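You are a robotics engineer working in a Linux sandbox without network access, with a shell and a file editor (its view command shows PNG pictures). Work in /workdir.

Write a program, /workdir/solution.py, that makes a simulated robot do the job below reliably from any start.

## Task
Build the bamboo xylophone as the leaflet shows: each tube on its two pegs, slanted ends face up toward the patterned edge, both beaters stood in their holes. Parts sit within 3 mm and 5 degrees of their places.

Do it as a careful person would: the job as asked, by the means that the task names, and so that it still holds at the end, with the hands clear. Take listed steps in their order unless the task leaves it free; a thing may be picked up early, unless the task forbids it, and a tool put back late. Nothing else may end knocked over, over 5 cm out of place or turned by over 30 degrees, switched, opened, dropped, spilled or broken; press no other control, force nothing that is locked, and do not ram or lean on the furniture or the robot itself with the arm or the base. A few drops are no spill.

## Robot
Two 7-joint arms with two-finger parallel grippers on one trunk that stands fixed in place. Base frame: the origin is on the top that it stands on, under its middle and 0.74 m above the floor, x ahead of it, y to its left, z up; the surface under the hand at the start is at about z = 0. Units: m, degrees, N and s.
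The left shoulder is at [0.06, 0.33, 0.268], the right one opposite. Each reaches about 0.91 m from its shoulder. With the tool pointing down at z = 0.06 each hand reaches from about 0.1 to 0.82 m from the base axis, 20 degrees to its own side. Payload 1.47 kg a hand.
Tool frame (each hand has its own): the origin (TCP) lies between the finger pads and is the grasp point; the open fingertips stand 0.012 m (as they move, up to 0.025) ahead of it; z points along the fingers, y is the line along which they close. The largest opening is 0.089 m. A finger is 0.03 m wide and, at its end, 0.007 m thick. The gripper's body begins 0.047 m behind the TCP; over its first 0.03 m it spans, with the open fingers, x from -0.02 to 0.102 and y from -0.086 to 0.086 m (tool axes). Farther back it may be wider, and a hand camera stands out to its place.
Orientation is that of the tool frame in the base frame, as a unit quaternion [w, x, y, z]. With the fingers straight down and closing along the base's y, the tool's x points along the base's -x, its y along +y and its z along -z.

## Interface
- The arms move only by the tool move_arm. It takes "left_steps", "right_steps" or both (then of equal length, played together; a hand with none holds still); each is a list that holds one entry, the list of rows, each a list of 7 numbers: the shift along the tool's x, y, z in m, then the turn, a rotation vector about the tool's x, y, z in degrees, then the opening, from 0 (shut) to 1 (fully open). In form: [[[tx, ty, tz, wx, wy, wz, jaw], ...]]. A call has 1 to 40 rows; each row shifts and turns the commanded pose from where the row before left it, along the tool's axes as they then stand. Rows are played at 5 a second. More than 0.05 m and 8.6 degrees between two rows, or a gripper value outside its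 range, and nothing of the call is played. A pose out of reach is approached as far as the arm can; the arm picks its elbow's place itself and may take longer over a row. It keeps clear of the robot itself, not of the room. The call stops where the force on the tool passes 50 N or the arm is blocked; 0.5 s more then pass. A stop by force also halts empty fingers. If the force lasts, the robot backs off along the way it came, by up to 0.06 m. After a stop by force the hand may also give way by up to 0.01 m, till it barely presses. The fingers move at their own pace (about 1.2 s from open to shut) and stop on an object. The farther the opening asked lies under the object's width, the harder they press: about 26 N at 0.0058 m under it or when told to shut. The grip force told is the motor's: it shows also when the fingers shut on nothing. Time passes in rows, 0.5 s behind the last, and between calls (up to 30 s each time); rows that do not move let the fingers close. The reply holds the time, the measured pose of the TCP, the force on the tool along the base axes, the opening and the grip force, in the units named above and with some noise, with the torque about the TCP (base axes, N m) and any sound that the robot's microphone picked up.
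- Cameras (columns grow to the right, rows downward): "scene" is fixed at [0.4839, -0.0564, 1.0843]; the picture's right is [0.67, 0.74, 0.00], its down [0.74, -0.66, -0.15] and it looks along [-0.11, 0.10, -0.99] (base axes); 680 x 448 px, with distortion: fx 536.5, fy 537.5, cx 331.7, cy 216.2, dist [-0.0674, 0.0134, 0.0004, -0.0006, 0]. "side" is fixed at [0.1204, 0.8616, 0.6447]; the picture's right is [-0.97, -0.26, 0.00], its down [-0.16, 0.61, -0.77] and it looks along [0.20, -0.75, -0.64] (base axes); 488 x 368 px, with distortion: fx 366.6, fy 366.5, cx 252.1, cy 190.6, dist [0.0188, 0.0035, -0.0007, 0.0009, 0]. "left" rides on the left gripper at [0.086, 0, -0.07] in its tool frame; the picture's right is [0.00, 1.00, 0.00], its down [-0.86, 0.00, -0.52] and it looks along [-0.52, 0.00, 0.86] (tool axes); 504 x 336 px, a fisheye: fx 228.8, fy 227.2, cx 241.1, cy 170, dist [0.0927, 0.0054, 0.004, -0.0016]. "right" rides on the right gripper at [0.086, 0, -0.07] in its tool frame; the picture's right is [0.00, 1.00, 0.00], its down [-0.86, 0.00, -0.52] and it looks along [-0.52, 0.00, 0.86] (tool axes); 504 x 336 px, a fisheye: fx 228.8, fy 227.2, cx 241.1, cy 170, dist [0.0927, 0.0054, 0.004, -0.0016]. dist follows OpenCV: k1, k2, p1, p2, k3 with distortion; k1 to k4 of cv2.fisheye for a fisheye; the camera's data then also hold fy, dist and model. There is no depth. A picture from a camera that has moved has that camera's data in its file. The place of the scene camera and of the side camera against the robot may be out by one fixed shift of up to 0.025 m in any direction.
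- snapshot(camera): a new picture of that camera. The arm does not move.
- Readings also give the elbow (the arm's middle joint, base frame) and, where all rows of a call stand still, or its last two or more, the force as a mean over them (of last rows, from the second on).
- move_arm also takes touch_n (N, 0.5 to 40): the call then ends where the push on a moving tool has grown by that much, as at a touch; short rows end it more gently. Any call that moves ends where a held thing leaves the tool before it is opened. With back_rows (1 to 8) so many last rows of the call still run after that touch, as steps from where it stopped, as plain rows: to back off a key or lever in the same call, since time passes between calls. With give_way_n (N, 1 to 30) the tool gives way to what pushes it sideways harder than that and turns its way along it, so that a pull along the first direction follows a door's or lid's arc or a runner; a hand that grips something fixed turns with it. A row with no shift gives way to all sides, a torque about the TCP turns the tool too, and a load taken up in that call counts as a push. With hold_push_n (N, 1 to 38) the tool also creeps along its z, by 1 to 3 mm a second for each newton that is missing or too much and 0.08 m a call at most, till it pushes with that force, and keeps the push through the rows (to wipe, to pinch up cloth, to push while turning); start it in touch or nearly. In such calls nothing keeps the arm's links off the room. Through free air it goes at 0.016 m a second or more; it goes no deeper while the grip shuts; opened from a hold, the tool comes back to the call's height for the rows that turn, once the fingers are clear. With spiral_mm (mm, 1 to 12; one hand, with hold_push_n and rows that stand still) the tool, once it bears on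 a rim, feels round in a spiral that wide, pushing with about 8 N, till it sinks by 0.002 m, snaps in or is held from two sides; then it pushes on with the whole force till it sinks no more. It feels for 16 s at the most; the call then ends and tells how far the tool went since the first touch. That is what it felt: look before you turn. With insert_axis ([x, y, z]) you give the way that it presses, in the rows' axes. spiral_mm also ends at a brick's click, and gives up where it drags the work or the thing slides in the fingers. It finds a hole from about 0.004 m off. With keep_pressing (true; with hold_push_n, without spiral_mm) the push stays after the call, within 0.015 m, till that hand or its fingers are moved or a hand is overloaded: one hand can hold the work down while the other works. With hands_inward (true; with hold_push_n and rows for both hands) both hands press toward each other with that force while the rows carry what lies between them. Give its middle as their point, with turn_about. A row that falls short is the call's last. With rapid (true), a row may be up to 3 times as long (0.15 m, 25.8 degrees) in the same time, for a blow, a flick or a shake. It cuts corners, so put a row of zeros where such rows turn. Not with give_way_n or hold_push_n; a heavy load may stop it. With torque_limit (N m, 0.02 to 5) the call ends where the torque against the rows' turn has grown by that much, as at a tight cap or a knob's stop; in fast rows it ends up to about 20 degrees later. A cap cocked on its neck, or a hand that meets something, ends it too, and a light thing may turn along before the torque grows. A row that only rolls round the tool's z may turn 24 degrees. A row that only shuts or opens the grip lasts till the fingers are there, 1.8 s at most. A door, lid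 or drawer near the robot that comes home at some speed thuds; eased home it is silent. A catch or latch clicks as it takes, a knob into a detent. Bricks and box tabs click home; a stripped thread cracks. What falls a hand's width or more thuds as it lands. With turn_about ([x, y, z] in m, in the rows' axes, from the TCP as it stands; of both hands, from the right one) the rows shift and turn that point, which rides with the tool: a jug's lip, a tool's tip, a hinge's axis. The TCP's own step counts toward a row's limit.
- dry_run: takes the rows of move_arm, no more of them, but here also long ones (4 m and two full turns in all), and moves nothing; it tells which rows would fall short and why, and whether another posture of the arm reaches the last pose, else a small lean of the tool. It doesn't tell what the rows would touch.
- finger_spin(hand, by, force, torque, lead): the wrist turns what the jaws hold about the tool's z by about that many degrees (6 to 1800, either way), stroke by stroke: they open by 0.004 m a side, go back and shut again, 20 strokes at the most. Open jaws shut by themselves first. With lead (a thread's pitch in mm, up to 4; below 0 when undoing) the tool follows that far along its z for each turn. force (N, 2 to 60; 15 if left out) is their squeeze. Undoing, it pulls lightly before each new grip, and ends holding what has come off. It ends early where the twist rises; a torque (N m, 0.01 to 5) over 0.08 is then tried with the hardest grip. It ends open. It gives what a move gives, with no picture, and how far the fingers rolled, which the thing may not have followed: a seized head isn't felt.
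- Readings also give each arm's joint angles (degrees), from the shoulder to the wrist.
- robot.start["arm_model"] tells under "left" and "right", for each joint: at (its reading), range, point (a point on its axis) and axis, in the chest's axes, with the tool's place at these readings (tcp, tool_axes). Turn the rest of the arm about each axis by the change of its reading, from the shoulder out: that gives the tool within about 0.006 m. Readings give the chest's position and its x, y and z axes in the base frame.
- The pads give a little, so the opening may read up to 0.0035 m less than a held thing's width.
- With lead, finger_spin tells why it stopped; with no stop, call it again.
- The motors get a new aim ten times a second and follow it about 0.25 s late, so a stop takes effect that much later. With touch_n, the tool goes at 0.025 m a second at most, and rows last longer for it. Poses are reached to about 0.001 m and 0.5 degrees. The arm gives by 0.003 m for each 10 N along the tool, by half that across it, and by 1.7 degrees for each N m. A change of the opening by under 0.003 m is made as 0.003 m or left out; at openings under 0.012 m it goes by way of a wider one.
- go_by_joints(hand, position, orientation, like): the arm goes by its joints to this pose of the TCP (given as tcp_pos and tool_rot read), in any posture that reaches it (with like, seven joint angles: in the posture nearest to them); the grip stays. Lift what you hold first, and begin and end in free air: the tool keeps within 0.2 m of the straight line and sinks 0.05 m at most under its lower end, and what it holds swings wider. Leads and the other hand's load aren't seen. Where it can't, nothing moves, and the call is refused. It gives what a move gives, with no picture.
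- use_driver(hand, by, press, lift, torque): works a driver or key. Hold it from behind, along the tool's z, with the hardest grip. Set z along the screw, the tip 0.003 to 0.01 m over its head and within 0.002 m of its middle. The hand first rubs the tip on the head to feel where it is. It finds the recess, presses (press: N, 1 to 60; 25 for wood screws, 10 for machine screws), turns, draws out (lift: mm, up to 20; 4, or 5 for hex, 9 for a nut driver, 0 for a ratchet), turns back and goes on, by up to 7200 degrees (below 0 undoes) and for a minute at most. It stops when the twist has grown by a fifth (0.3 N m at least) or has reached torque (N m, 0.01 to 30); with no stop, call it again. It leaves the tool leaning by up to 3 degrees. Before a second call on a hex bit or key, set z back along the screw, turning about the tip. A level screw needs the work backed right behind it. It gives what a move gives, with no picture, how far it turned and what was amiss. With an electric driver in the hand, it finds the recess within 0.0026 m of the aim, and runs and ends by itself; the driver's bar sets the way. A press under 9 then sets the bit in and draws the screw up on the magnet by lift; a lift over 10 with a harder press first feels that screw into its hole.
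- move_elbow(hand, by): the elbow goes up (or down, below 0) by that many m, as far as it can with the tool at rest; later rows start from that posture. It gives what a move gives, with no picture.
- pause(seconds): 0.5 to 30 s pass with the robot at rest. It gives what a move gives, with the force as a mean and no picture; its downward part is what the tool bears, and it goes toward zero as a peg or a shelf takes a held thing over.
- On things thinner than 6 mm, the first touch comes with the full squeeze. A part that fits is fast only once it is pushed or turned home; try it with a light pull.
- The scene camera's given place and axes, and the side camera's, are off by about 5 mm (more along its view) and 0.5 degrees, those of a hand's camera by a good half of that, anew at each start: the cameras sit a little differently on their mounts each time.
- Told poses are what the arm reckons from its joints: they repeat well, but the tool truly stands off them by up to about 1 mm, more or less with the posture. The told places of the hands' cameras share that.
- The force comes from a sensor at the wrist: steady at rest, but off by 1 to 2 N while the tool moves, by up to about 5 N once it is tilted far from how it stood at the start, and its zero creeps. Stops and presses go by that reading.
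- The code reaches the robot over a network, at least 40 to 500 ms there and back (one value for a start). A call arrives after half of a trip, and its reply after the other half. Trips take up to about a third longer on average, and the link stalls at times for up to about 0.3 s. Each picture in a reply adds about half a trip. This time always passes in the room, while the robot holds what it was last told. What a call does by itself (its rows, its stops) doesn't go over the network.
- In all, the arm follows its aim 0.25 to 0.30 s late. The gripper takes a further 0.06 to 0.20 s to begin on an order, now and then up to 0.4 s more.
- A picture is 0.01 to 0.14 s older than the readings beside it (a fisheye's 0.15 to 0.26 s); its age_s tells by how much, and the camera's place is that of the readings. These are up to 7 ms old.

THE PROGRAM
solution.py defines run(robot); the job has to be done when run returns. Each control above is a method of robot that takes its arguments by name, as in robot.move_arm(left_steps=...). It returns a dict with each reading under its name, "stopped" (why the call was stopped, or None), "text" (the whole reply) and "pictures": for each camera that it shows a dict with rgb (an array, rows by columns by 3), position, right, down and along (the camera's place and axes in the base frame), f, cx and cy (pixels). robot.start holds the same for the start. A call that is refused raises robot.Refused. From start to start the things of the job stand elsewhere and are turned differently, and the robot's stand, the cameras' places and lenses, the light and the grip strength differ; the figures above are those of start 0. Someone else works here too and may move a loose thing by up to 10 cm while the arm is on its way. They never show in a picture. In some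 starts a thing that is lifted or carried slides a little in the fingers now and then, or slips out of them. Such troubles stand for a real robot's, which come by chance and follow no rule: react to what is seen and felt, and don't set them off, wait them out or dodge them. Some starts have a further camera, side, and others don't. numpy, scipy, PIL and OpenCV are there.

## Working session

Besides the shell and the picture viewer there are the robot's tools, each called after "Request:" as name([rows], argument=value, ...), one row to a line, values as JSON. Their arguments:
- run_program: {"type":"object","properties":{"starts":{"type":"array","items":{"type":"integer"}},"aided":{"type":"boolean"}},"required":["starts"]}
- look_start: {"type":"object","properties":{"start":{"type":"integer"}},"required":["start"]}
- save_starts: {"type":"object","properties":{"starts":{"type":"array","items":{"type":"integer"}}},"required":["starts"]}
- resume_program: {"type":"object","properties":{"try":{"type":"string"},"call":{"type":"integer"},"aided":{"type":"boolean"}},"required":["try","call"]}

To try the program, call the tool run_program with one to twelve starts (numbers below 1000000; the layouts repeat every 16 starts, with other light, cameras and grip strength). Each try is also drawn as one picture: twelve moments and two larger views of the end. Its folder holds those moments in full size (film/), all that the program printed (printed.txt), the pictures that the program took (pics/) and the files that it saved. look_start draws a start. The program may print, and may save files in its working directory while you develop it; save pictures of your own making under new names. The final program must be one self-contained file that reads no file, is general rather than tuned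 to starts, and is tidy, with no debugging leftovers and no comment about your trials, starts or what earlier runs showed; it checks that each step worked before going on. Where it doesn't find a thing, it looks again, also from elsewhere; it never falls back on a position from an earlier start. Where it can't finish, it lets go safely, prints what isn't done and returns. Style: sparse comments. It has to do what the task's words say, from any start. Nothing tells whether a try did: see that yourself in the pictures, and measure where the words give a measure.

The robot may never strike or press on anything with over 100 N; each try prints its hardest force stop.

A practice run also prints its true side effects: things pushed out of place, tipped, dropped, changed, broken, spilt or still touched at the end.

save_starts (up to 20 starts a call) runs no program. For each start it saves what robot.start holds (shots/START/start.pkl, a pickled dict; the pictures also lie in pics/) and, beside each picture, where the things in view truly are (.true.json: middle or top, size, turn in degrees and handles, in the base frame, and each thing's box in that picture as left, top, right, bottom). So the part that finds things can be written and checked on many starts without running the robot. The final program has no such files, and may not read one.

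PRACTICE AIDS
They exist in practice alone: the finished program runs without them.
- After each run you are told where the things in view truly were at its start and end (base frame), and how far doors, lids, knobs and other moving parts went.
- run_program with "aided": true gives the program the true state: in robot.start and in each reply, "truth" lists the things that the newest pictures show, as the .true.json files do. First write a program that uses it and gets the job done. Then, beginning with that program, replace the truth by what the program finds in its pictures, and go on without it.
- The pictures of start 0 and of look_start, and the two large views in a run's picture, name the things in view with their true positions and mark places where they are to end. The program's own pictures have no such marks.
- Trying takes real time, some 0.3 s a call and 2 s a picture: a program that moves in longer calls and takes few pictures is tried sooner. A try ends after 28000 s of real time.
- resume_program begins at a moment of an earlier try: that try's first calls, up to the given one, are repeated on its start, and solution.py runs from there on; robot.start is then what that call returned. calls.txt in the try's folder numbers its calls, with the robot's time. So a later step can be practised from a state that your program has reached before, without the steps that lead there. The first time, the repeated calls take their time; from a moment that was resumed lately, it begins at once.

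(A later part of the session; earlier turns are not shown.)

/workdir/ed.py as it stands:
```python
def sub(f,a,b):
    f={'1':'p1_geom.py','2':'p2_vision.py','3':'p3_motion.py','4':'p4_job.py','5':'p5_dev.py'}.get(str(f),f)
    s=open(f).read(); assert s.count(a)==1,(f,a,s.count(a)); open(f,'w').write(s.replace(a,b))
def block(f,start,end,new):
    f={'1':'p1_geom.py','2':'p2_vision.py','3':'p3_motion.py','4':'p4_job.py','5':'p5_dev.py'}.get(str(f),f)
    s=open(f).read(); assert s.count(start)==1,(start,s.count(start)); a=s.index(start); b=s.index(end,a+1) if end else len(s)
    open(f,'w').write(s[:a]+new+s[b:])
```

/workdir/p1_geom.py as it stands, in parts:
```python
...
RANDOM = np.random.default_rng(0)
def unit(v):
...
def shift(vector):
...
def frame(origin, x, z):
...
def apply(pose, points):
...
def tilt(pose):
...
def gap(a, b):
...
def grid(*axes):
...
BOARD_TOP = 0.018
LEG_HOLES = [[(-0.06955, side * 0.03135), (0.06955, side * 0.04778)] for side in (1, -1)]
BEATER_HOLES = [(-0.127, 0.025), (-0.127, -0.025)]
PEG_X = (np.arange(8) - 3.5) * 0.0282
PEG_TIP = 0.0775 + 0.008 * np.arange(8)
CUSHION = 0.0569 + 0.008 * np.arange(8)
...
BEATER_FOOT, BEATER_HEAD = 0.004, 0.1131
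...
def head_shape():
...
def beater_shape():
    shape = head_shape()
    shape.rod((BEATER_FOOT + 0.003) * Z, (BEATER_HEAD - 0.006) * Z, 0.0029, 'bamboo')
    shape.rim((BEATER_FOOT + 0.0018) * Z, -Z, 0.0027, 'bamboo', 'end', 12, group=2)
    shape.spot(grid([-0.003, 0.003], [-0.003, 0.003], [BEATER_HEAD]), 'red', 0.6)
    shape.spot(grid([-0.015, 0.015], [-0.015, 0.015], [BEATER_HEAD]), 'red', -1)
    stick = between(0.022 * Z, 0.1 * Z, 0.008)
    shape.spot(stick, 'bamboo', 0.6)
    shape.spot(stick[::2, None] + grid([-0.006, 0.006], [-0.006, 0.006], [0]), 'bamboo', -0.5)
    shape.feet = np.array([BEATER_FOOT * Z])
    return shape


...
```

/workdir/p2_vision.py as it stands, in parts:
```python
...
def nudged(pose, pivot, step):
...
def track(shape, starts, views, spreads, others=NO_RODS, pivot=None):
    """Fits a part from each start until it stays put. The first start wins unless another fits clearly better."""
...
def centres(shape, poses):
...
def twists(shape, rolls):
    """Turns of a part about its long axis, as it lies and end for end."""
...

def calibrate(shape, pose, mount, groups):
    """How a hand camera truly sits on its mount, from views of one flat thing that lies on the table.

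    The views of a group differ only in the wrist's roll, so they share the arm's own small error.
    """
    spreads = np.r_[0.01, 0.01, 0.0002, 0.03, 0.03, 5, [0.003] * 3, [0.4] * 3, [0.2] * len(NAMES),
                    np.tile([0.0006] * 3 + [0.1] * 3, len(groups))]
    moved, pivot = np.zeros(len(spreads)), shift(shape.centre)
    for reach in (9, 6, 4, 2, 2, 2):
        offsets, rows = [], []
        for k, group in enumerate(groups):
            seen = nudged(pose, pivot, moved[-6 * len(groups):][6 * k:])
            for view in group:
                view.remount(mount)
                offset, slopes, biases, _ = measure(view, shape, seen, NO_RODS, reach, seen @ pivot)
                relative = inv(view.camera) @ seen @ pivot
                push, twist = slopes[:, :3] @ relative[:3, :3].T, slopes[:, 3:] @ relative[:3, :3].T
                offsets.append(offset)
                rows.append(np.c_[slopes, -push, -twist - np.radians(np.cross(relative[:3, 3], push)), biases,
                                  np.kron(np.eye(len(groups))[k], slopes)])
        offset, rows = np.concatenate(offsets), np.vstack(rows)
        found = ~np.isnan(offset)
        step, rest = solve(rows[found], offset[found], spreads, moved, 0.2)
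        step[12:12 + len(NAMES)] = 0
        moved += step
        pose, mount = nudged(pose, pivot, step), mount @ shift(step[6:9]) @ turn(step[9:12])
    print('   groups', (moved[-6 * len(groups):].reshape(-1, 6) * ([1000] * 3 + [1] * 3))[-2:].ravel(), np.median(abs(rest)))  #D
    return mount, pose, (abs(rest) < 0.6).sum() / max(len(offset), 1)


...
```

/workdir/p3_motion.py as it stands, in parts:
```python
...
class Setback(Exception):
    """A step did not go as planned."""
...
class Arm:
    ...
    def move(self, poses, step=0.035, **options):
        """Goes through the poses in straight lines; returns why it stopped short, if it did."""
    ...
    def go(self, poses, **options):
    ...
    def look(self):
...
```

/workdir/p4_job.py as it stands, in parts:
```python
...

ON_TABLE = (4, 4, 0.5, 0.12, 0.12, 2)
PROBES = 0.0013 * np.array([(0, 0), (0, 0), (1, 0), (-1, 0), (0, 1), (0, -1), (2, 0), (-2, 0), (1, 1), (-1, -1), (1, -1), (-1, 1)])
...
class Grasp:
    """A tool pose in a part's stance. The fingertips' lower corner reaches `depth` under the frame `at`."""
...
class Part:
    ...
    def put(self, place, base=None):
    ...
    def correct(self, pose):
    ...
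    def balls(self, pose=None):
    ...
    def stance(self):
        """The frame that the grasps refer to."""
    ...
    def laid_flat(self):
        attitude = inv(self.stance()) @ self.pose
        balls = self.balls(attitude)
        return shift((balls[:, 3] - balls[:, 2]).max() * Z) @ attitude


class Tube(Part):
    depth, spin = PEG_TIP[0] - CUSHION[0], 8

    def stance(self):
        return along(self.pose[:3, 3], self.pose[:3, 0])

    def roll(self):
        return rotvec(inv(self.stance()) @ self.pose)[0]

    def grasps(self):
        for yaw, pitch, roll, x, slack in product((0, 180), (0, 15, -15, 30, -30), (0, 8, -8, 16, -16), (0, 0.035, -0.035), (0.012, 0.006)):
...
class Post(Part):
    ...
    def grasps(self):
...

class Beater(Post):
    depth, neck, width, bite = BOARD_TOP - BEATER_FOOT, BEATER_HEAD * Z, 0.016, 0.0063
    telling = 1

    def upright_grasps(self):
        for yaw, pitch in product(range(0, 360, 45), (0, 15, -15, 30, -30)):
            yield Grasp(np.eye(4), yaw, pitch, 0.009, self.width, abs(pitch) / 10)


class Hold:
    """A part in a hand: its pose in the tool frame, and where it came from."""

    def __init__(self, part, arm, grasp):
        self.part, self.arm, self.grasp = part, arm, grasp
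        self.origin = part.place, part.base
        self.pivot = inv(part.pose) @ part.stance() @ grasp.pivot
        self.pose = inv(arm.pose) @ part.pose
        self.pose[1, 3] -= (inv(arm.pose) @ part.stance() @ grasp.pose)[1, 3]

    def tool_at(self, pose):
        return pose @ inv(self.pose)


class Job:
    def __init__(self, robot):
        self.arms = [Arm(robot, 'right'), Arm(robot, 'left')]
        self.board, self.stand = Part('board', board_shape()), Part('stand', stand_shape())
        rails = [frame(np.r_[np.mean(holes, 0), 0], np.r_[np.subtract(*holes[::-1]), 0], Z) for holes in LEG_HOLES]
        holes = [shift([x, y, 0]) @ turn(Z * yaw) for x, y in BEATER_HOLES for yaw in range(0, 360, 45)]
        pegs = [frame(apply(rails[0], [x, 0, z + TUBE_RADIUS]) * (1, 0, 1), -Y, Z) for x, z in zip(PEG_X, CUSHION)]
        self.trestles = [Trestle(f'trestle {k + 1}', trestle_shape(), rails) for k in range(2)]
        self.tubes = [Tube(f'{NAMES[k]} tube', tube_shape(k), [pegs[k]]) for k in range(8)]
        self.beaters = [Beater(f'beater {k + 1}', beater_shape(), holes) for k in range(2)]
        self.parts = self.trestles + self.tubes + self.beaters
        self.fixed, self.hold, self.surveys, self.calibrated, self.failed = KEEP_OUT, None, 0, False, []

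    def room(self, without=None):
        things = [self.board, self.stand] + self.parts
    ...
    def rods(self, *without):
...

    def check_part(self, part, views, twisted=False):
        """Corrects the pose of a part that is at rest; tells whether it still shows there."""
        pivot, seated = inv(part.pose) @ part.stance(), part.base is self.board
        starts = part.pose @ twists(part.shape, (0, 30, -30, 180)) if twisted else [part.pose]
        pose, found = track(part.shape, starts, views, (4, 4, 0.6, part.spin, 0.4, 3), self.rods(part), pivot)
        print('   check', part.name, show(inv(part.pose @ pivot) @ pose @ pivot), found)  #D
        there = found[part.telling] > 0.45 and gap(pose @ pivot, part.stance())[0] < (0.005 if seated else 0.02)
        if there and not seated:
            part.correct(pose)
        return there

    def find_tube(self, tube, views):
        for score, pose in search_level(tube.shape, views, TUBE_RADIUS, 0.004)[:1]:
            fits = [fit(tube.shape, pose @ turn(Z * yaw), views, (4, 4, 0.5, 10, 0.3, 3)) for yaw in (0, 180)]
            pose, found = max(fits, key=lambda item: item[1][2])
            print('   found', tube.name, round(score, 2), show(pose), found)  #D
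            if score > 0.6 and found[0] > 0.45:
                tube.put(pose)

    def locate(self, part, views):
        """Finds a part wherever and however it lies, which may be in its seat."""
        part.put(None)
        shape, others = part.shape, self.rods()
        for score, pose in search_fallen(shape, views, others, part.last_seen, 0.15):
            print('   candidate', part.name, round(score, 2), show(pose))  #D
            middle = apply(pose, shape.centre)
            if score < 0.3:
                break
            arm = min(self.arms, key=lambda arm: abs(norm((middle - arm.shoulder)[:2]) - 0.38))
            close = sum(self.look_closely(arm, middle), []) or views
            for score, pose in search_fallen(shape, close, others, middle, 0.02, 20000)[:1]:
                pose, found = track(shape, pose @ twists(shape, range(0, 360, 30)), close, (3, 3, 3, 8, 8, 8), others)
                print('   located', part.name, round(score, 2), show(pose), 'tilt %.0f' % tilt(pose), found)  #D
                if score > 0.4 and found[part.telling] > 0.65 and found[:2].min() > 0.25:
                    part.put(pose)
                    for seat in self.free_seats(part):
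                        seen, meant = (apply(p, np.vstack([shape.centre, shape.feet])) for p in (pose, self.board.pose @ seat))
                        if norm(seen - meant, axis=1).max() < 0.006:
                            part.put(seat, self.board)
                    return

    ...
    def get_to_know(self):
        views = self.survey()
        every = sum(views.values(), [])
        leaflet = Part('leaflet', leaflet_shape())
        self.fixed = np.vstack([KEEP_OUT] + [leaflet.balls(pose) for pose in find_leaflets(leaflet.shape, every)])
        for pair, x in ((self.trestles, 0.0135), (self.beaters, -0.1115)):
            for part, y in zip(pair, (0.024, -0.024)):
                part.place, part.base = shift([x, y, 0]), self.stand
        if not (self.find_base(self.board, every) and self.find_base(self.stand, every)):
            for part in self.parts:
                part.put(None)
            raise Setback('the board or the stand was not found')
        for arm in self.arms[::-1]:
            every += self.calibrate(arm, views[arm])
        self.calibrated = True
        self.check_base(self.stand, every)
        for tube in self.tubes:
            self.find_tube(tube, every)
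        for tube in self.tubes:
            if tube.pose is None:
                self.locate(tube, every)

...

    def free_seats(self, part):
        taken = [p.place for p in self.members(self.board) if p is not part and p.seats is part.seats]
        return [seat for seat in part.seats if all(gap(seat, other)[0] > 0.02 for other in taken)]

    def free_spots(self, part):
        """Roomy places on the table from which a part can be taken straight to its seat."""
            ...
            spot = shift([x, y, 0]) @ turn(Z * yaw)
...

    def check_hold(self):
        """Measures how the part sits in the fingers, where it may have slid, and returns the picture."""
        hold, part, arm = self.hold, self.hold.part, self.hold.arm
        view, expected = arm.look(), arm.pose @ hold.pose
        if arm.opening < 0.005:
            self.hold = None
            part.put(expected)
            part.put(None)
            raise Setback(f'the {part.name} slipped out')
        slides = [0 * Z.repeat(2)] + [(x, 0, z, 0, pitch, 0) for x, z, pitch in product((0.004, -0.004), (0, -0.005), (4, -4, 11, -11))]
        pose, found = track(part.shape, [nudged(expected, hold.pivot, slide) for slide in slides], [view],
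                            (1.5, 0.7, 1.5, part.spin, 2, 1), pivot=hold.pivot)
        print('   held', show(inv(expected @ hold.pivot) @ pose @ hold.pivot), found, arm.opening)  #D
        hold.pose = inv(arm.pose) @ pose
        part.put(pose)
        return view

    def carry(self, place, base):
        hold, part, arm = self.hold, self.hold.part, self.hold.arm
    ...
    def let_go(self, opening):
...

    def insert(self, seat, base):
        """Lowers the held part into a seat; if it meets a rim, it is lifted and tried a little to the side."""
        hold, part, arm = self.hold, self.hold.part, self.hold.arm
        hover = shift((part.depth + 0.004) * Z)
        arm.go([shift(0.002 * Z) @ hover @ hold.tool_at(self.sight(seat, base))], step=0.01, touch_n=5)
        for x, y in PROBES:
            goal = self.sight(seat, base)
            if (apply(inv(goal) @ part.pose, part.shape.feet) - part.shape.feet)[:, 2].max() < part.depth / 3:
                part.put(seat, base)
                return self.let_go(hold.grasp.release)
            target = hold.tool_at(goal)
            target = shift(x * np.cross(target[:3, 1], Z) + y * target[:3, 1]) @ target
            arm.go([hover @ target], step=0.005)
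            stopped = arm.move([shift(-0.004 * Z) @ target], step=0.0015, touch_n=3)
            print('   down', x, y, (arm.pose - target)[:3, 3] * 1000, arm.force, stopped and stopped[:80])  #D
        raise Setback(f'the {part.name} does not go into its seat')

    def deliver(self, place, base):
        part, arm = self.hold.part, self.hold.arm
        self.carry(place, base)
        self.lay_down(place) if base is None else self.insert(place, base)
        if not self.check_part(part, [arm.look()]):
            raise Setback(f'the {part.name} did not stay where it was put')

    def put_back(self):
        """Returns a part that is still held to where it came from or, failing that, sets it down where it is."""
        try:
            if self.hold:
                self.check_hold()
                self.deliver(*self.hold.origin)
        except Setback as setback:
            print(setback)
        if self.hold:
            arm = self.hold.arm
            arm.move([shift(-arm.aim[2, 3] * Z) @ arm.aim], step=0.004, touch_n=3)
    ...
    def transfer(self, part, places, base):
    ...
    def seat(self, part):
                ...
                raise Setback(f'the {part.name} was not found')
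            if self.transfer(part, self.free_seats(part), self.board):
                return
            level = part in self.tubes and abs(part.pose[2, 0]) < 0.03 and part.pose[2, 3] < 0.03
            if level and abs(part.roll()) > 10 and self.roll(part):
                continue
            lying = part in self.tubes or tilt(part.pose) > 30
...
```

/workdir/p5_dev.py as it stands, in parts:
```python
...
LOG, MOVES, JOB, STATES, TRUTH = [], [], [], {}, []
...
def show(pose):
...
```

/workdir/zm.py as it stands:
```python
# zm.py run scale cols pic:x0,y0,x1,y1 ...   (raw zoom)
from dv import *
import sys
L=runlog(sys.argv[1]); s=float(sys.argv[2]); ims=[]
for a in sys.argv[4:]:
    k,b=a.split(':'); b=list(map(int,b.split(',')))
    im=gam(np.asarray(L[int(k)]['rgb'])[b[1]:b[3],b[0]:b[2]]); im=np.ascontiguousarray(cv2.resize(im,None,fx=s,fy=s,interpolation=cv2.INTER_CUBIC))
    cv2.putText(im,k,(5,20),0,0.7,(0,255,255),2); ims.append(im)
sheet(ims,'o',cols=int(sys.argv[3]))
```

```bash
cd /workdir && cat > e24.py <<'E'
from ed import *
sub(1,"0.0029, 'bamboo')","0.003, 'bamboo')")
sub(1,"BEATER_HOLES = [(-0.127, 0.025), (-0.127, -0.025)]\n","BEATER_HOLES = [(-0.127, 0.025), (-0.127, -0.025)]\nSTAND_TRESTLES, STAND_BEATERS = ([(x, 0.024), (x, -0.024)] for x in (0.0135, -0.1115))\n")
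sub(4,'''        return shift((balls[:, 3] - balls[:, 2]).max() * Z) @ attitude
''','''        return shift((balls[:, 3] - balls[:, 2]).max() * Z) @ attitude

    def showing(self):
        return self.shape

    def play_at_rest(self):
        """A frame on the part, how far it may be off in that frame's axes, and steps to try."""
        return inv(self.pose) @ self.stance(), (4, 4, 0.6, self.spin, 0.4, 3), []

    def play_in_hand(self, pivot, view):
        slides = [(x, 0, z, 0, pitch, 0) for x, z, pitch in product((0.004, -0.004), (0, -0.005), (4, -4, 11, -11))]
        return pivot, (1.5, 0.7, 1.5, self.spin, 2, 1), slides
''')
block(4,"class Beater(Post):","class Hold:",'''class Beater(Post):
    depth, neck, width, bite = BOARD_TOP - BEATER_FOOT, BEATER_HEAD * Z, 0.016, 0.0063
    telling, head = 1, head_shape()

    def upright_grasps(self):
        for yaw, pitch in product(range(0, 360, 45), (0, 15, -15, 30, -30)):
            yield Grasp(np.eye(4), yaw, pitch, 0.007, self.width, abs(pitch) / 10)

    def foot_height(self):
        return apply(self.pose, BEATER_FOOT * Z)[2]

    def in_hole(self):
        return tilt(self.pose) < 30 and self.foot_height() < BOARD_TOP - self.depth / 2

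    def showing(self):
        return self.head if self.in_hole() else self.shape

    def play_at_rest(self):
        if not self.in_hole():
            return super().play_at_rest()
        return shift(0.0125 * Z), (0.1, 0.1, 0.01, 4, 4, 0.01), grid([0], [0], [0], [-5, 0, 5], [-5, 0, 5], [0])

    def play_in_hand(self, pivot, view):
        """One picture doesn't tell how far off so small a thing is, so that distance is kept."""
        head = centres(self.shape, self.pose)
        slides = grid([-0.004, 0, 0.004], [0], [0], [0], [-11, -5, 0, 5, 11], [0])
        return inv(self.pose) @ frame(head, view.tool[:3, 0], head - view.eye), (2, 0.7, 0.01, 1, 2, 1), slides

    def feel(self, eye):
        """Corrects the distance from the camera by the height at which the foot has met the board or the hole's floor."""
        height, sight = self.foot_height(), unit(centres(self.shape, self.pose) - eye)
        level = BEATER_FOOT if self.in_hole() else np.clip(height, BOARD_TOP - 0.003, BOARD_TOP)
        print('   felt', height * 1000, level * 1000)  #D
        self.put(shift(sight * np.clip(level - height, -0.007, 0.007) * sight[2] / max(sight[2] ** 2, 0.25)) @ self.pose)


''')
block(4,"    def check_part(self","    def find_tube",'''    def check_part(self, part, views, twisted=False):
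        """Corrects the pose of a part that is at rest; tells whether it still shows there."""
        (pivot, spreads, steps), seated = part.play_at_rest(), part.base is self.board
        starts = [part.pose] + [nudged(part.pose, pivot, step) for step in steps]
        if twisted:
            starts = part.pose @ twists(part.shape, (0, 30, -30, 180))
        pose, found = track(part.showing(), starts, views, spreads, self.rods(part), pivot)
        moved = norm(centres(part.shape, pose - part.pose))
        print('   check', part.name, show(inv(part.pose @ pivot) @ pose @ pivot), found, centres(part.shape, pose - part.pose) * 1000)  #D
        if found[part.telling] < 0.45 or moved > (0.005 if seated and part not in self.beaters else 0.025):
            return False
        if not seated:
            part.correct(pose)
        elif part in self.beaters and moved > 0.004:
            print(f'the {part.name} leans')
            part.put(pose)
        return True

''')
block(4,"                if score > 0.4 and found[part.telling] > 0.65","    def calibrate",'''                if found[part.telling] > 0.65 and part in self.beaters and self.stands_in_hole(part, pose, close):
                    return
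                if score > 0.4 and found[part.telling] > 0.65 and found[:2].min() > 0.25:
                    part.put(pose)
                    for seat in self.free_seats(part):
                        seen, meant = (apply(p, np.vstack([shape.centre, shape.feet])) for p in (pose, self.board.pose @ seat))
                        if norm(seen - meant, axis=1).max() < 0.006:
                            part.put(seat, self.board)
                    return

    def stands_in_hole(self, beater, pose, views):
        """A stick hardly shows on bamboo or under its head, so a head over a hole is taken to stand in it."""
        for base, holes in ((self.board, BEATER_HOLES), (self.stand, STAND_BEATERS)):
            for place in shift(np.c_[holes, [0, 0]]):
                if norm(centres(beater.shape, pose - base.pose @ place)) < 0.018:
                    beater.put(place, base)
                    if self.check_part(beater, views):
                        return True
        beater.put(None)
        return False

''')
sub(4,'''        for pair, x in ((self.trestles, 0.0135), (self.beaters, -0.1115)):
            for part, y in zip(pair, (0.024, -0.024)):
                part.place, part.base = shift([x, y, 0]), self.stand
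''','''        for part, (x, y) in zip(self.trestles + self.beaters, STAND_TRESTLES + STAND_BEATERS):
            part.place, part.base = shift([x, y, 0]), self.stand
''')
block(4,"    def free_seats(self","    def free_spots",'''    def free_seats(self, part):
        twins = [p.pose for p in self.parts if p is not part and p.seats is part.seats and p.pose is not None]
        return [seat for seat in part.seats if all(gap(self.board.pose @ seat, twin)[0] > 0.02 for twin in twins)]

''')
block(4,"    def check_hold(self","    def carry(",'''    def check_hold(self):
        """Measures how the part sits in the fingers, where it may have slid, and returns the picture."""
        hold, part, arm = self.hold, self.hold.part, self.hold.arm
        view = arm.look()
        part.put(arm.pose @ hold.pose)
        if arm.opening < 0.005:
            self.hold = None
            part.put(None)
            raise Setback(f'the {part.name} slipped out')
        pivot, spreads, slides = part.play_in_hand(hold.pivot, view)
        pose, found = track(part.showing(), [part.pose] + [nudged(part.pose, pivot, slide) for slide in slides], [view], spreads, pivot=pivot)
        print('   held', show(inv(part.pose @ pivot) @ pose @ pivot), found, arm.opening)  #D
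        hold.take(pose)
        return view

''')
sub(4,'''    def tool_at(self, pose):
''','''    def take(self, pose):
        self.pose = inv(self.arm.pose) @ pose
        self.part.put(pose)

    def tool_at(self, pose):
''')
block(4,"    def insert(self","    def deliver(",'''    def insert(self, seat, base):
        """Lowers the held part into a seat; if it meets a rim, it is lifted and tried a little to the side."""
        hold, part, arm = self.hold, self.hold.part, self.hold.arm
        hover = shift((part.depth + 0.004) * Z)
        arm.go([shift(0.002 * Z) @ hover @ hold.tool_at(self.sight(seat, base))], step=0.01, touch_n=5)
        for x, y in PROBES:
            goal = self.sight(seat, base)
            if (apply(inv(goal) @ part.pose, part.shape.feet) - part.shape.feet)[:, 2].max() < part.depth / 3:
                if part in self.beaters:
                    self.balance(goal)
                part.put(seat, base)
                return self.let_go(hold.grasp.release)
            target = hold.tool_at(goal)
            target = shift(x * np.cross(target[:3, 1], Z) + y * target[:3, 1]) @ target
            arm.go([hover @ target], step=0.005)
            stopped = arm.move([shift(-0.007 * Z) @ target], step=0.0015, touch_n=3)
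            print('   down', x, y, (arm.pose - target)[:3, 3] * 1000, arm.force, stopped and stopped[:80])  #D
            if stopped and part in self.beaters:
                part.put(arm.pose @ hold.pose)
                part.feel(apply(arm.pose, arm.mount[:3, 3]))
                hold.take(part.pose)
        raise Setback(f'the {part.name} does not go into its seat')

    def balance(self, goal):
        """A beater is loose in its hole and stays upright only if it is let go with its head right over its foot."""
        hold, arm = self.hold, self.hold.arm
        for _ in range(6):
            error = centres(hold.part.shape, goal - arm.pose @ hold.pose) + LIFT * Z
            print('   balance', error * 1000, arm.force)  #D
            if norm(error) < 0.0004:
                break
            arm.move([shift(0.8 * error) @ arm.aim], step=0.001)

''')
sub(4,"ON_TABLE = (4, 4","LIFT = 0.0004\nON_TABLE = (4, 4")
sub(4,'''            if self.transfer(part, self.free_seats(part), self.board):
                return
''','''            if self.transfer(part, self.free_seats(part), self.board):
                if part.base is self.board:
                    return
                continue
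''')
E
python3 e24.py && cat > t6.py <<'E'
def truth_of(part):
    mid = apply(part.pose, 0.063 * Z)
    t = min([t for t in TRUTH if t['name'] == 'beater'], key=lambda t: norm(t['centre'] - mid))
    print('      TRUE - est', (t['centre'] - mid) * 1000, 'tilt', t['tilt'], 'est', round(tilt(part.pose), 1), t['foot_top_z'], t['centre'])
    return t
def TEST(job):
    global LIFT
    old = Job.check_hold
    def check_hold(self):
        view = old(self); truth_of(self.hold.part); return view
    Job.check_hold = check_hold
    old2 = Job.check_part
    def check_part(self, part, *a, **k):
        ok = old2(self, part, *a, **k); truth_of(part); return ok
    Job.check_part = check_part
    job.hold = None
    for k in range(7):
        LIFT = (0.0004, 0.0, 0.0008)[k % 3]
        for part in job.beaters:
            if k: part.put(part.pose)
            job.failed += [(part, a, g) for a in job.arms for g in part.grasps() if RANDOM.random() < 0.6]
            job.transfer(part, job.free_seats(part), job.board)
            print('RESULT', LIFT, part.base is job.board, truth_of(part)['tilt'])
    raise SystemExit
E
python3 rs.py 012_start11 542 t6.py
```

```text
(no output)
```

Request:
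resume_program(try="012_start11", call=542, aided=true)

```text
start 11: the program ran to its end; ended at 1388 s after 236 calls; force stops 0; side effects: xy mallet1 is still touched; picture: runs/015_start11/film.png
truly, at the start (base frame, m): xylophone board middle [0.341, 0.082, 0.009], turned -93.0 degrees; trestle middle [0.329, -0.261, 0.07], turned -89.0 degrees; beater middle [0.328, -0.137, 0.063], turned -89.0 degrees; trestle middle [0.377, -0.26, 0.07], turned -89.0 degrees; beater middle [0.376, -0.136, 0.063], turned -89.0 degrees; pink banded bamboo tube middle [0.391, 0.4, 0.009], turned -73.0 degrees; purple banded bamboo tube middle [0.212, -0.229, 0.009], turned 79.0 degrees; blue banded bamboo tube middle [0.543, 0.11, 0.009], turned -162.0 degrees; teal banded bamboo tube middle [0.35, 0.53, 0.009], turned -167.0 degrees; green banded bamboo tube middle [0.169, -0.077, 0.009], turned -21.0 degrees; yellow banded bamboo tube middle [0.169, 0.119, 0.009], turned -148.0 degrees; orange banded bamboo tube middle [0.285, 0.273, 0.009], turned 91.0 degrees; red banded bamboo tube middle [0.229, 0.329, 0.009], turned -101.0 degrees; lantern leaflet middle [0.551, -0.28, 0.133], turned 90.0 degrees; trestle stand middle [0.352, -0.247, 0.009], turned -89.0 degrees; lantern roof middle [0.75, -0.08, 0.031], turned 90.0 degrees
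truly, at the end (base frame, m): xylophone board middle [0.341, 0.082, 0.009], turned -93.0 degrees; trestle middle [0.302, 0.082, 0.07], turned -100.0 degrees; beater middle [0.368, 0.207, 0.063], turned -49.0 degrees; trestle middle [0.381, 0.078, 0.07], turned -87.0 degrees; beater middle [0.334, 0.208, 0.076], turned -50.0 degrees; pink banded bamboo tube middle [0.347, 0.18, 0.066], turned -93.0 degrees; purple banded bamboo tube middle [0.345, 0.151, 0.074], turned -93.0 degrees; blue banded bamboo tube middle [0.344, 0.124, 0.082], turned -93.0 degrees; teal banded bamboo tube middle [0.343, 0.096, 0.09], turned -93.0 degrees; green banded bamboo tube middle [0.341, 0.067, 0.098], turned -93.0 degrees; yellow banded bamboo tube middle [0.339, 0.04, 0.106], turned -93.0 degrees; orange banded bamboo tube middle [0.338, 0.012, 0.114], turned -93.0 degrees; red banded bamboo tube middle [0.337, -0.016, 0.122], turned -93.0 degrees; xylophone leaflet middle [0.559, 0.48, 0.133], turned -90.0 degrees; grooved post middle [0.715, 0.275, 0.073], turned 90.0 degrees; spindle middle [0.715, 0.235, 0.047], turned 90.0 degrees
RESULT 0.0004 True 1
the beater 2 leans
RESULT 0.0004 False 7
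RESULT 0.0 True 1
the beater 2 leans
RESULT 0.0 False 5
Traceback (most recent call last):
<run_path>.Setback: the beater 1 does not go into its seat
cpu 17 pics 46
```

```bash
cd /workdir && cat runs/015_start11/dev.txt | cut -c1-170 | grep -v -e options -e 'base board' | head -190
```

```text
   plan True right [  -0.    -0.    18.2 -135.     0.  -180. ] 0.04 [  32.46  -19.45   -1.45  113.02    0.76   87.15 -105.  ] [  49.66   29.58   18.22   89.59  -10.12   6
   [pic 0 c550 t=1028]   check beater 1 [-0.   -0.    0.   -0.    0.53 -0.7 ] [0.67 0.89 0.  ] [ 1.25 -0.91 -0.05]
      TRUE - est [0.22 0.11 2.17] tilt 2 est 2.3 [0.004, 0.122] [0.376, -0.136, 0.063]
   [pic 1 c553 t=1033]   check beater 1 [-0.    0.    0.   -0.    0.27 -0.36] [0.67 0.89 0.  ] [ 0.64 -0.46 -0.03]
      TRUE - est [-0.1   0.34  2.19] tilt 2 est 2.8 [0.004, 0.122] [0.376, -0.136, 0.063]
   at pick [-0.01  0.57 -0.08  0.09 -0.05 -0.12] [-0.6 -0.6  1.1]
   gripped 0.0152 [-0.5 -0.7  1. ] [ 0.06  0.5   0.03  0.09 -0.05 -0.12]
   [pic 2 c560 t=1044]   held [-0.7   0.19 -0.   -0.19  1.43  0.19] [0.64 0.8  0.38] 0.0152
      TRUE - est [0.25 0.26 1.65] tilt 2 est 4.2 [0.039, 0.157] [0.376, -0.135, 0.098]
   [pic 3 c565 t=1058]   held [-0.01 -0.48  0.    0.28 -1.58 -0.27] [0.82 0.77 0.62] 0.0152
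      TRUE - est [-1.66 -0.13  1.53] tilt 3 est 1.8 [0.034, 0.153] [0.322, 0.211, 0.094]
   align [ 0.02  2.55 29.44  0.03 -0.83  1.57]
   [pic 4 c568 t=1062]   held [-0.01  0.2   0.   -0.03 -0.23  0.03] [0.75 0.79 0.62] 0.0152
      TRUE - est [-1.17 -0.26  1.77] tilt 1 est 0.4 [0.026, 0.144] [0.323, 0.211, 0.085]
   align [-0.5   1.35 20.53  0.17 -0.12  0.33]
   down 0.0 0.0 [-0.07  0.96 12.13] [-0.1 -0.4  1.1] stopped in row 7 (right hand): the force on the tool changed by as much as was a
   felt 15.8307412419287 15.8307412419287
   [pic 5 c572 t=1068]   held [ 0.01  0.06  0.   -0.16 -0.08  0.16] [0.76 0.8  0.5 ] 0.0152
      TRUE - est [-1.32 -0.43  1.68] tilt 1 est 0.4 [0.018, 0.136] [0.323, 0.211, 0.077]
   align [ 0.06  1.78 12.53  0.04 -0.32  0.22]
   down 0.0 0.0 [ 0.19 -0.26 -1.28] [ 0.1 -0.5  1.6] stopped in row 16 (right hand): the force on the tool changed by as much as was 
   felt 2.5205811129450986 4.0
   [pic 6 c576 t=1076]   held [-0.03  0.1   0.   -0.   -0.23  0.  ] [0.  0.8 0. ] 0.0152
      TRUE - est [-0.25  0.02 -0.03] tilt 1 est 0.2 [0.004, 0.122] [0.322, 0.21, 0.063]
   align [-0.32 -0.62  0.03 -0.54 -0.25 -0.  ]
   balance [ 1.   -0.2   0.37] [ 0.  -0.5  1.2]
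   balance [ 1.   -0.2   0.37] [ 0.2 -0.5  1.3]
   balance [ 0.03 -0.5   0.57] [-0.6 -0.4  1.2]
   balance [-0.1   0.2  -0.43] [-0.2 -0.1  1. ]
   balance [-0.27  0.37 -0.53] [-0.4 -0.2  1.2]
   balance [ 0.1  -0.4  -0.03] [-0.3 -0.2  1.1]
   [pic 7 c586 t=1088]   check beater 1 [ 0.   -0.    0.    0.   -0.34 -0.08] [0.67 0.89 0.  ] [-0.29  0.54 -0.  ]
      TRUE - est [-0.11  0.05  0.  ] tilt 1 est 0.0 [0.004, 0.122] [0.323, 0.21, 0.063]
      TRUE - est [-0.11  0.05  0.  ] tilt 1 est 0.0 [0.004, 0.122] [0.323, 0.21, 0.063]
RESULT 0.0004 True 1
   plan True right [  0.    0.   18.2  90.    0.  180. ] 0.07 [ 34.65 -25.03  -0.74 117.17   2.11  91.    33.  ] [47.8  33.75 16.07 82.76 -9.76 64.86 23.47] height 0.24
   [pic 8 c594 t=1103]   check beater 2 [-0.    0.    0.   -0.   -0.09  1.04] [0.67 0.89 0.  ] [-1.82  0.12  0.11]
      TRUE - est [ 2.76 -0.01  2.31] tilt 2 est 2.9 [0.004, 0.122] [0.327, -0.137, 0.063]
   [pic 9 c597 t=1108]   check beater 2 [-0.    0.    0.    0.    0.08  0.22] [0.67 0.89 0.  ] [-0.38 -0.15  0.02]
      TRUE - est [2.95 0.06 2.3 ] tilt 2 est 2.7 [0.004, 0.122] [0.327, -0.137, 0.063]
   at pick [-0.05 -0.28  0.43 -0.07 -0.05  0.05] [-0.1 -0.4  1.4]
   gripped 0.016 [-0.2 -0.1  1. ] [ 0.05 -0.28  0.33 -0.07 -0.05  0.05]
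   [pic 10 c604 t=1119]   held [-0.65  0.   -0.29  0.02  5.01 -0.02] [0.69 0.8  0.44] 0.016
      TRUE - est [-0.61 -0.06  2.03] tilt 2 est 2.3 [0.039, 0.158] [0.327, -0.137, 0.099]
   [pic 11 c609 t=1132]   held [-0.04  0.14 -0.   -0.14 -2.92  0.12] [0.85 0.8  0.67] 0.016
      TRUE - est [1.79 1.72 1.03] tilt 4 est 2.9 [0.034, 0.152] [0.372, 0.208, 0.093]
   align [-1.46 -5.58 29.05  0.01  0.06 -2.9 ]
   [pic 12 c612 t=1136]   held [ 0.09 -0.13 -0.    0.08 -0.09 -0.07] [0.87 0.8  0.67] 0.016
      TRUE - est [1.55 0.82 1.12] tilt 1 est 0.1 [0.025, 0.143] [0.374, 0.209, 0.084]
   align [-1.07  0.49 19.99  0.   -0.04 -0.05]
   down 0.0 0.0 [-0.52  1.57 12.79] [-0.2 -0.4  1.5] stopped in row 5 (right hand): the force on the tool changed by as much as was a
   felt 16.677007973979045 16.677007973979045
   [pic 13 c616 t=1142]   held [-0.01 -0.   -0.    0.02  0.19 -0.02] [0.85 0.8  0.56] 0.016
      TRUE - est [1.62 1.43 1.32] tilt 1 est 0.2 [0.018, 0.136] [0.374, 0.21, 0.077]
   align [-1.53  0.71 12.65  0.01 -0.09  0.13]
   down 0.0 0.0 [ 0.15  0.15 -1.25] [-0.1 -0.1  2. ] stopped in row 15 (right hand): the force on the tool changed by as much as was 
   felt 2.7829256605101245 4.0
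   [pic 14 c620 t=1150]   held [-0.07  0.35 -0.   -0.01 -0.88  0.01] [0.  0.8 0. ] 0.016
      TRUE - est [ 1.03  0.75 -0.06] tilt 1 est 0.8 [0.004, 0.122] [0.375, 0.208, 0.063]
   align [ 0.35  0.5   0.12 -0.13 -0.06 -0.75]
   balance [-1.64 -1.15  0.29] [-0.3  0.   1.4]
   balance [-0.83 -0.18  0.29] [ 0.1 -0.1  1.3]
   balance [-0.43 -0.08  0.29] [-0.1  0.   1.4]
   balance [ 0.29  0.07 -0.51] [ 0.8 -0.6  0.6]
   balance [ 0.2   0.14 -0.31] [ 0.7 -0.3  1.3]
   [pic 15 c628 t=1161]   check beater 2 [ 0.01  0.   -0.   -0.09  0.87 -6.66] [0.67 0.89 0.  ] [ 9.7   6.66 -0.69]
the beater 2 leans
      TRUE - est [0.34 0.08 0.4 ] tilt 7 est 6.7 [0.003, 0.122] [0.378, 0.21, 0.063]
      TRUE - est [0.34 0.08 0.4 ] tilt 7 est 6.7 [0.003, 0.122] [0.378, 0.21, 0.063]
RESULT 0.0004 False 7
   plan True left [  0.    0.   18.2  45.    0.  180. ] 0.3 [ 25.26 -35.77  -0.38 125.29  -0.22  90.47  22.  ] [ 25.21 -31.85  -0.52 157.66  -0.34  54.19  22.02] height 0
   [pic 16 c637 t=1179]   check beater 1 [ 0.    0.    0.    0.   -0.11 -0.9 ] [0.67 0.89 0.  ] [ 1.05  1.19 -0.01]
      TRUE - est [0.62 0.25 0.07] tilt 0 est 0.9 [0.004, 0.122] [0.324, 0.21, 0.063]
   [pic 17 c640 t=1184]   check beater 1 [-0.    0.   -0.    0.   -0.02 -0.14] [0.67 0.89 0.  ] [ 0.15  0.19 -0.  ]
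      TRUE - est [0.54 0.15 0.07] tilt 0 est 1.0 [0.004, 0.122] [0.324, 0.21, 0.063]
   at pick [ 1.26  0.32  0.51  0.25 -0.16  0.23] [-0.1 -0.5 -0.1]
   gripped 0.0155 [-0.1 -0.6  0.2] [ 1.46  0.31  0.21  0.26  0.09 -0.22]
   [pic 18 c647 t=1196]   held [ 0.05 -0.11  0.   -0.96  0.66  0.92] [0.87 0.8  0.62] 0.0155
      TRUE - est [-1.07 -0.23  0.02] tilt 0 est 0.3 [0.039, 0.157] [0.322, 0.211, 0.098]
   [pic 19 c651 t=1200]   held [ 0.02 -0.01 -0.    0.05  0.45 -0.05] [0.85 0.8  0.38] 0.0155
      TRUE - est [-0.98  0.14 -0.57] tilt 0 est 0.7 [0.032, 0.15] [0.323, 0.209, 0.091]
   align [ 1.57  0.08 28.79  0.21 -0.5   0.47]
   [pic 20 c654 t=1204]   held [-0.01  0.01  0.    0.   -0.75 -0.  ] [0.87 0.8  0.5 ] 0.0155
      TRUE - est [-0.54 -0.07 -0.29] tilt 1 est 0.6 [0.023, 0.141] [0.323, 0.21, 0.082]
   align [-0.21 -0.53 19.5   0.23  0.34 -0.56]
   down 0.0 0.0 [ 0.21 -0.41  0.38] [-0.2 -0.2  0.6] stopped in row 14 (left hand): the force on the tool changed by as much as was a
   felt 4.172325900847331 4.0
   [pic 21 c658 t=1211]   held [ 0.01 -0.22 -0.    0.01  0.48 -0.01] [0.   0.79 0.  ] 0.0155
      TRUE - est [-0.87  0.22  0.  ] tilt 0 est 0.5 [0.004, 0.122] [0.323, 0.21, 0.063]
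   align [ 0.42  0.6   0.44 -0.22 -0.3   0.31]
   balance [ 0.12 -0.13 -0.44] [-0.1 -0.3  0.4]
   balance [ 0.12 -0.13 -0.44] [-0.2 -0.3  0.5]
   balance [-0.05 -0.03 -0.44] [-0.8 -0.3  2.7]
   balance [-0.05 -0.03 -0.44] [-0.5 -0.2  2.7]
   balance [-0.05 -0.13 -0.44] [-0.6 -0.2  2.6]
   balance [-0.65 -0.13 -0.44] [-0.8  0.5  4.8]
   off [ 1.01 -0.2  -2.22 -0.   -0.    0.11] None
   off [-1.11  0.25  2.51 -0.11  0.   -0.12] None
   [pic 22 c668 t=1225]   check beater 1 [ 0.   -0.    0.   -0.01  0.71 -0.87] [0.67 0.89 0.  ] [ 1.97  0.08 -0.02]
      TRUE - est [ 0.39 -0.67  0.44] tilt 1 est 0.0 [0.004, 0.122] [0.324, 0.209, 0.063]
      TRUE - est [ 0.39 -0.67  0.44] tilt 1 est 0.0 [0.004, 0.122] [0.324, 0.209, 0.063]
RESULT 0.0 True 1
   plan True left [  0.    0.   18.2  45.    0.  180. ] 0.05 [ 18.4  -22.01  -2.59 114.66   4.21  91.59  13.  ] [ 19.46 -20.83   1.92 149.55   0.91  51.24  17.48] height 
   [pic 23 c676 t=1236]   check beater 2 [ 0.    0.    0.    0.01 -0.82 -1.5 ] [0.67 0.89 0.  ] [ 0.98  2.82 -0.33]
      TRUE - est [-0.15  0.67  0.57] tilt 8 est 8.2 [0.003, 0.122] [0.378, 0.212, 0.063]
   [pic 24 c679 t=1241]   check beater 2 [0.   0.   0.   0.   0.11 0.03] [0.67 0.89 0.  ] [ 0.09 -0.18  0.01]
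      TRUE - est [-0.2   0.76  0.56] tilt 8 est 8.1 [0.003, 0.122] [0.378, 0.212, 0.063]
   at pick [-0.79 -0.33  0.3   0.18  0.15 -0.14] [ 0.2 -0.5  0.5]
   gripped 0.0155 [ 0.  -0.8  0.5] [-0.63 -0.41 -0.02  0.19  0.27 -0.13]
   [pic 25 c686 t=1252]   held [-0.2  -0.01 -0.   -0.12  0.39  0.12] [0.71 0.67 0.62] 0.0155
      TRUE - est [ 0.25 -0.04 -0.11] tilt 8 est 7.8 [0.037, 0.157] [0.379, 0.215, 0.097]
   [pic 26 c690 t=1256]   held [-0.06  0.03  0.   -0.01  0.17  0.01] [0.87 0.4  0.62] 0.0155
      TRUE - est [-0.44 -0.47  0.52] tilt 0 est 0.3 [0.032, 0.151] [0.373, 0.207, 0.092]
   align [ 0.1  -0.11 28.6  -0.22 -0.32 -0.06]
   [pic 27 c693 t=1260]   held [ 0.03  0.05 -0.   -0.05 -0.31  0.04] [0.87 0.4  0.62] 0.0155
      TRUE - est [ 0.16 -0.45 -0.56] tilt 0 est 0.4 [0.023, 0.141] [0.373, 0.207, 0.082]
   align [-0.89 -0.04 19.67 -0.18  0.44 -0.09]
   down 0.0 0.0 [-0.01 -0.28  0.17] [ 0.  -0.3  0.9] stopped in row 14 (left hand): the force on the tool changed by as much as was a
   felt 4.06063399814977 4.0
   [pic 28 c697 t=1267]   held [ 0.05 -0.36  0.    0.01  0.15 -0.01] [0.   0.79 0.  ] 0.0155
      TRUE - est [ 0.13 -0.49 -0.06] tilt 0 est 0.3 [0.004, 0.122] [0.373, 0.207, 0.063]
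   align [-1.07 -0.27  0.05 -0.29  0.33  0.02]
   balance [ 0.52 -0.1  -0.05] [ 0.  -0.4  0.7]
   balance [ 0.52 -0.1  -0.05] [-0.1 -0.2  0.7]
   balance [ 0.52 -0.1  -0.05] [-0.2 -0.4  0.7]
   balance [-0.58 -0.2  -0.05] [-0.1 -0.3  0.6]
   balance [0.42 0.   0.15] [ 0.2 -0.2  0.5]
   balance [-0.48  0.    0.05] [ 0.  -0.2  0.2]
   [pic 29 c707 t=1281]   check beater 2 [-0.   -0.    0.   -0.15 -3.73  4.17] [0.67 0.89 0.  ] [-9.8  -0.02 -0.48]
the beater 2 leans
      TRUE - est [ 0.35 -0.16  0.23] tilt 5 est 5.6 [0.003, 0.123] [0.369, 0.207, 0.063]
      TRUE - est [ 0.35 -0.16  0.23] tilt 5 est 5.6 [0.003, 0.123] [0.369, 0.207, 0.063]
RESULT 0.0 False 5
   plan True left [  0.    0.   18.2  45.    0.  180. ] 0.0 [ 25.5  -35.69  -0.65 125.24  -0.38  90.44  22.  ] [ 25.43 -31.75  -0.91 157.58  -0.59  54.17  22.03] height 0
   off [-2.16 -1.56  0.21  0.12  0.24 -0.45] None
   [pic 30 c715 t=1292]   check beater 1 [-0.    0.   -0.    0.    0.14  0.15] [0.67 0.89 0.  ] [-0.03 -0.35 -0.  ]
      TRUE - est [-0.62 -0.58 -0.01] tilt 0 est 0.2 [0.004, 0.122] [0.323, 0.209, 0.063]
   [pic 31 c718 t=1297]   check beater 1 [ 0.   -0.   -0.    0.   -0.21  0.  ] [0.67 0.89 0.  ] [-0.25  0.27  0.  ]
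      TRUE - est [-0.49 -0.72 -0.01] tilt 0 est 0.2 [0.004, 0.122] [0.323, 0.209, 0.063]
   at pick [-0.2  -0.12 -0.5   0.01 -0.05 -0.05] [-0.4 -0.3  0.6]
   gripped 0.0155 [-0.2 -0.3  0.2] [-0.41 -0.31  0.4   0.01 -0.05 -0.05]
   [pic 32 c725 t=1307]   held [-0.44 -0.21  0.    0.26 -4.03 -0.24] [0.84 0.79 0.62] 0.0155
      TRUE - est [ 3.14 -0.74  0.86] tilt 0 est 3.9 [0.04, 0.158] [0.323, 0.209, 0.099]
   [pic 33 c729 t=1312]   held [ 0.04  0.    0.   -0.03 -3.42  0.06] [0.84 0.79 0.5 ] 0.0155
      TRUE - est [ 6.29 -0.19  0.68] tilt 4 est 3.3 [0.033, 0.153] [0.327, 0.21, 0.093]
   align [-4.75 -4.51 29.75  0.18  2.42 -2.25]
   [pic 34 c732 t=1315]   held [ 0.04 -0.06  0.   -0.   -3.37  0.02] [0.8  0.79 0.5 ] 0.0155
      TRUE - est [ 9.03 -1.12  0.69] tilt 7 est 3.3 [0.024, 0.144] [0.329, 0.209, 0.084]
   align [-5.36 -5.12 20.69  0.21  2.52 -2.2 ]
   down 0.0 0.0 [ 0.01 -0.03 11.96] [-0.1 -0.1  0.4] stopped in row 7 (left hand): the force on the tool changed by as much as was as
   felt 15.680988208004177 15.680988208004177
   [pic 35 c736 t=1321]   held [ 0.05  0.05  0.   -0.06 -3.81  0.12] [0.82 0.79 0.38] 0.0155
      TRUE - est [12.58 -0.91  1.13] tilt 11 est 3.9 [0.016, 0.136] [0.333, 0.209, 0.076]
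   align [-5.12 -5.45 12.25 -0.29  2.68 -2.84]
   down 0.0 0.0 [-0.55 -0.67 10.47] [0.2 0.1 0.3] stopped in row 8 (left hand): the force on the tool changed by as much as was as
   felt 14.225677552913453 15.0
   [pic 36 c740 t=1328]   held [ 0.06 -0.05 -0.    0.01  0.35 -0.01] [0.82 0.79 0.38] 0.0155
      TRUE - est [11.25 -0.69  1.84] tilt 14 est 0.3 [0.016, 0.136] [0.335, 0.21, 0.076]
   align [-0.19  0.96 11.31  0.35 -0.07  0.27]
   down 0.0013 0.0 [-0.38  1.09 11.08] [-0.2  0.2  0.5] stopped in row 7 (left hand): the force on the tool changed by as much as was as
   felt 14.95216499884323 15.0
   [pic 37 c744 t=1334]   held [-0.05  0.02  0.   -0.01  1.68 -0.  ] [0.82 0.79 0.25] 0.0155
      TRUE - est [10.52 -0.45  1.95] tilt 14 est 1.8 [0.016, 0.136] [0.334, 0.211, 0.076]
   align [ 0.08  2.83 11.28 -0.15 -1.05  1.49]
   down -0.0013 0.0 [ 0.15 -0.46 12.27] [-0.2  0.   0.3] stopped in row 6 (left hand): the force on the tool changed by as much as was as
   felt 16.068887458682205 16.068887458682205
   [pic 38 c748 t=1340]   held [ 0.04  0.15  0.   -0.18 -2.8   0.3 ] [0.77 0.79 0.5 ] 0.0155
      TRUE - est [12.62 -1.23  0.9 ] tilt 12 est 2.8 [0.016, 0.136] [0.335, 0.208, 0.076]
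   align [-2.61 -3.47 12.3  -0.14  2.03 -1.99]
   down 0.0 0.0013 [-0.02  0.31 10.9 ] [0.  0.5 0.3] stopped in row 7 (left hand): the force on the tool changed by as much as was as
   felt 14.773712800141308 15.0
   [pic 39 c752 t=1346]   held [-0.03 -0.14  0.    0.11  1.1  -0.2 ] [0.82 0.79 0.62] 0.0155
      TRUE - est [11.54 -0.71  1.98] tilt 15 est 0.9 [0.016, 0.135] [0.336, 0.208, 0.076]
   align [ 2.2   0.7  11.27 -0.14 -0.73  0.56]
   down 0.0 -0.0013 [-0.15  0.04 11.27] [0.  0.4 0.5] stopped in row 6 (left hand): the force on the tool changed by as much as was as
   felt 15.078451374642427 15.078451374642427
   [pic 40 c756 t=1352]   held [ 0.01  0.04 -0.   -0.04  0.16  0.07] [0.82 0.79 0.38] 0.0155
      TRUE - est [10.98 -0.72  1.94] tilt 14 est 0.5 [0.016, 0.136] [0.335, 0.21, 0.076]
   align [ 0.    1.56 11.28  0.38 -0.45  0.25]
   down 0.0026 0.0 [ 0.16 -0.27 11.73] [-0.2  0.1  0.6] stopped in row 6 (left hand): the force on the tool changed by as much as was as
   felt 15.508293082001062 15.508293082001062
   [pic 41 c760 t=1358]   held [-0.06 -0.03  0.    0.04  2.61 -0.08] [0.84 0.79 0.38] 0.0155
      TRUE - est [ 8.8  -0.63  1.31] tilt 14 est 2.5 [0.016, 0.136] [0.332, 0.209, 0.076]
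   align [ 1.86  1.67 12.02 -0.18 -1.58  1.98]
   down -0.0026 0.0 [-0.66  0.27 12.9 ] [-0.3  0.   0.6] stopped in row 6 (left hand): the force on the tool changed by as much as was as
   felt 16.63169577281661 16.63169577281661
   [pic 42 c764 t=1364]   held [ 0.11  0.08  0.8  -0.11 -4.35  0.14] [0.87 0.79 0.5 ] 0.0155
      TRUE - est [13.72 -0.73  0.95] tilt 11 est 4.4 [0.016, 0.136] [0.335, 0.21, 0.076]
   align [-5.82 -3.98 12.47 -0.12  3.36 -2.82]
   down 0.0013 0.0013 [-0.07 -0.42 10.29] [-0.2  0.5  0.4] stopped in row 7 (left hand): the force on the tool changed by as much as was as
```

```bash
cd /workdir && python3 zm.py 015_start11 4 4 6:180,90,300,260 7:180,90,300,260 14:180,90,300,260 15:180,90,300,260 28:180,90,300,260 29:180,90,300,260 32:180,90,300,260 34:180,90,300,260
```

```text
(no output)
```

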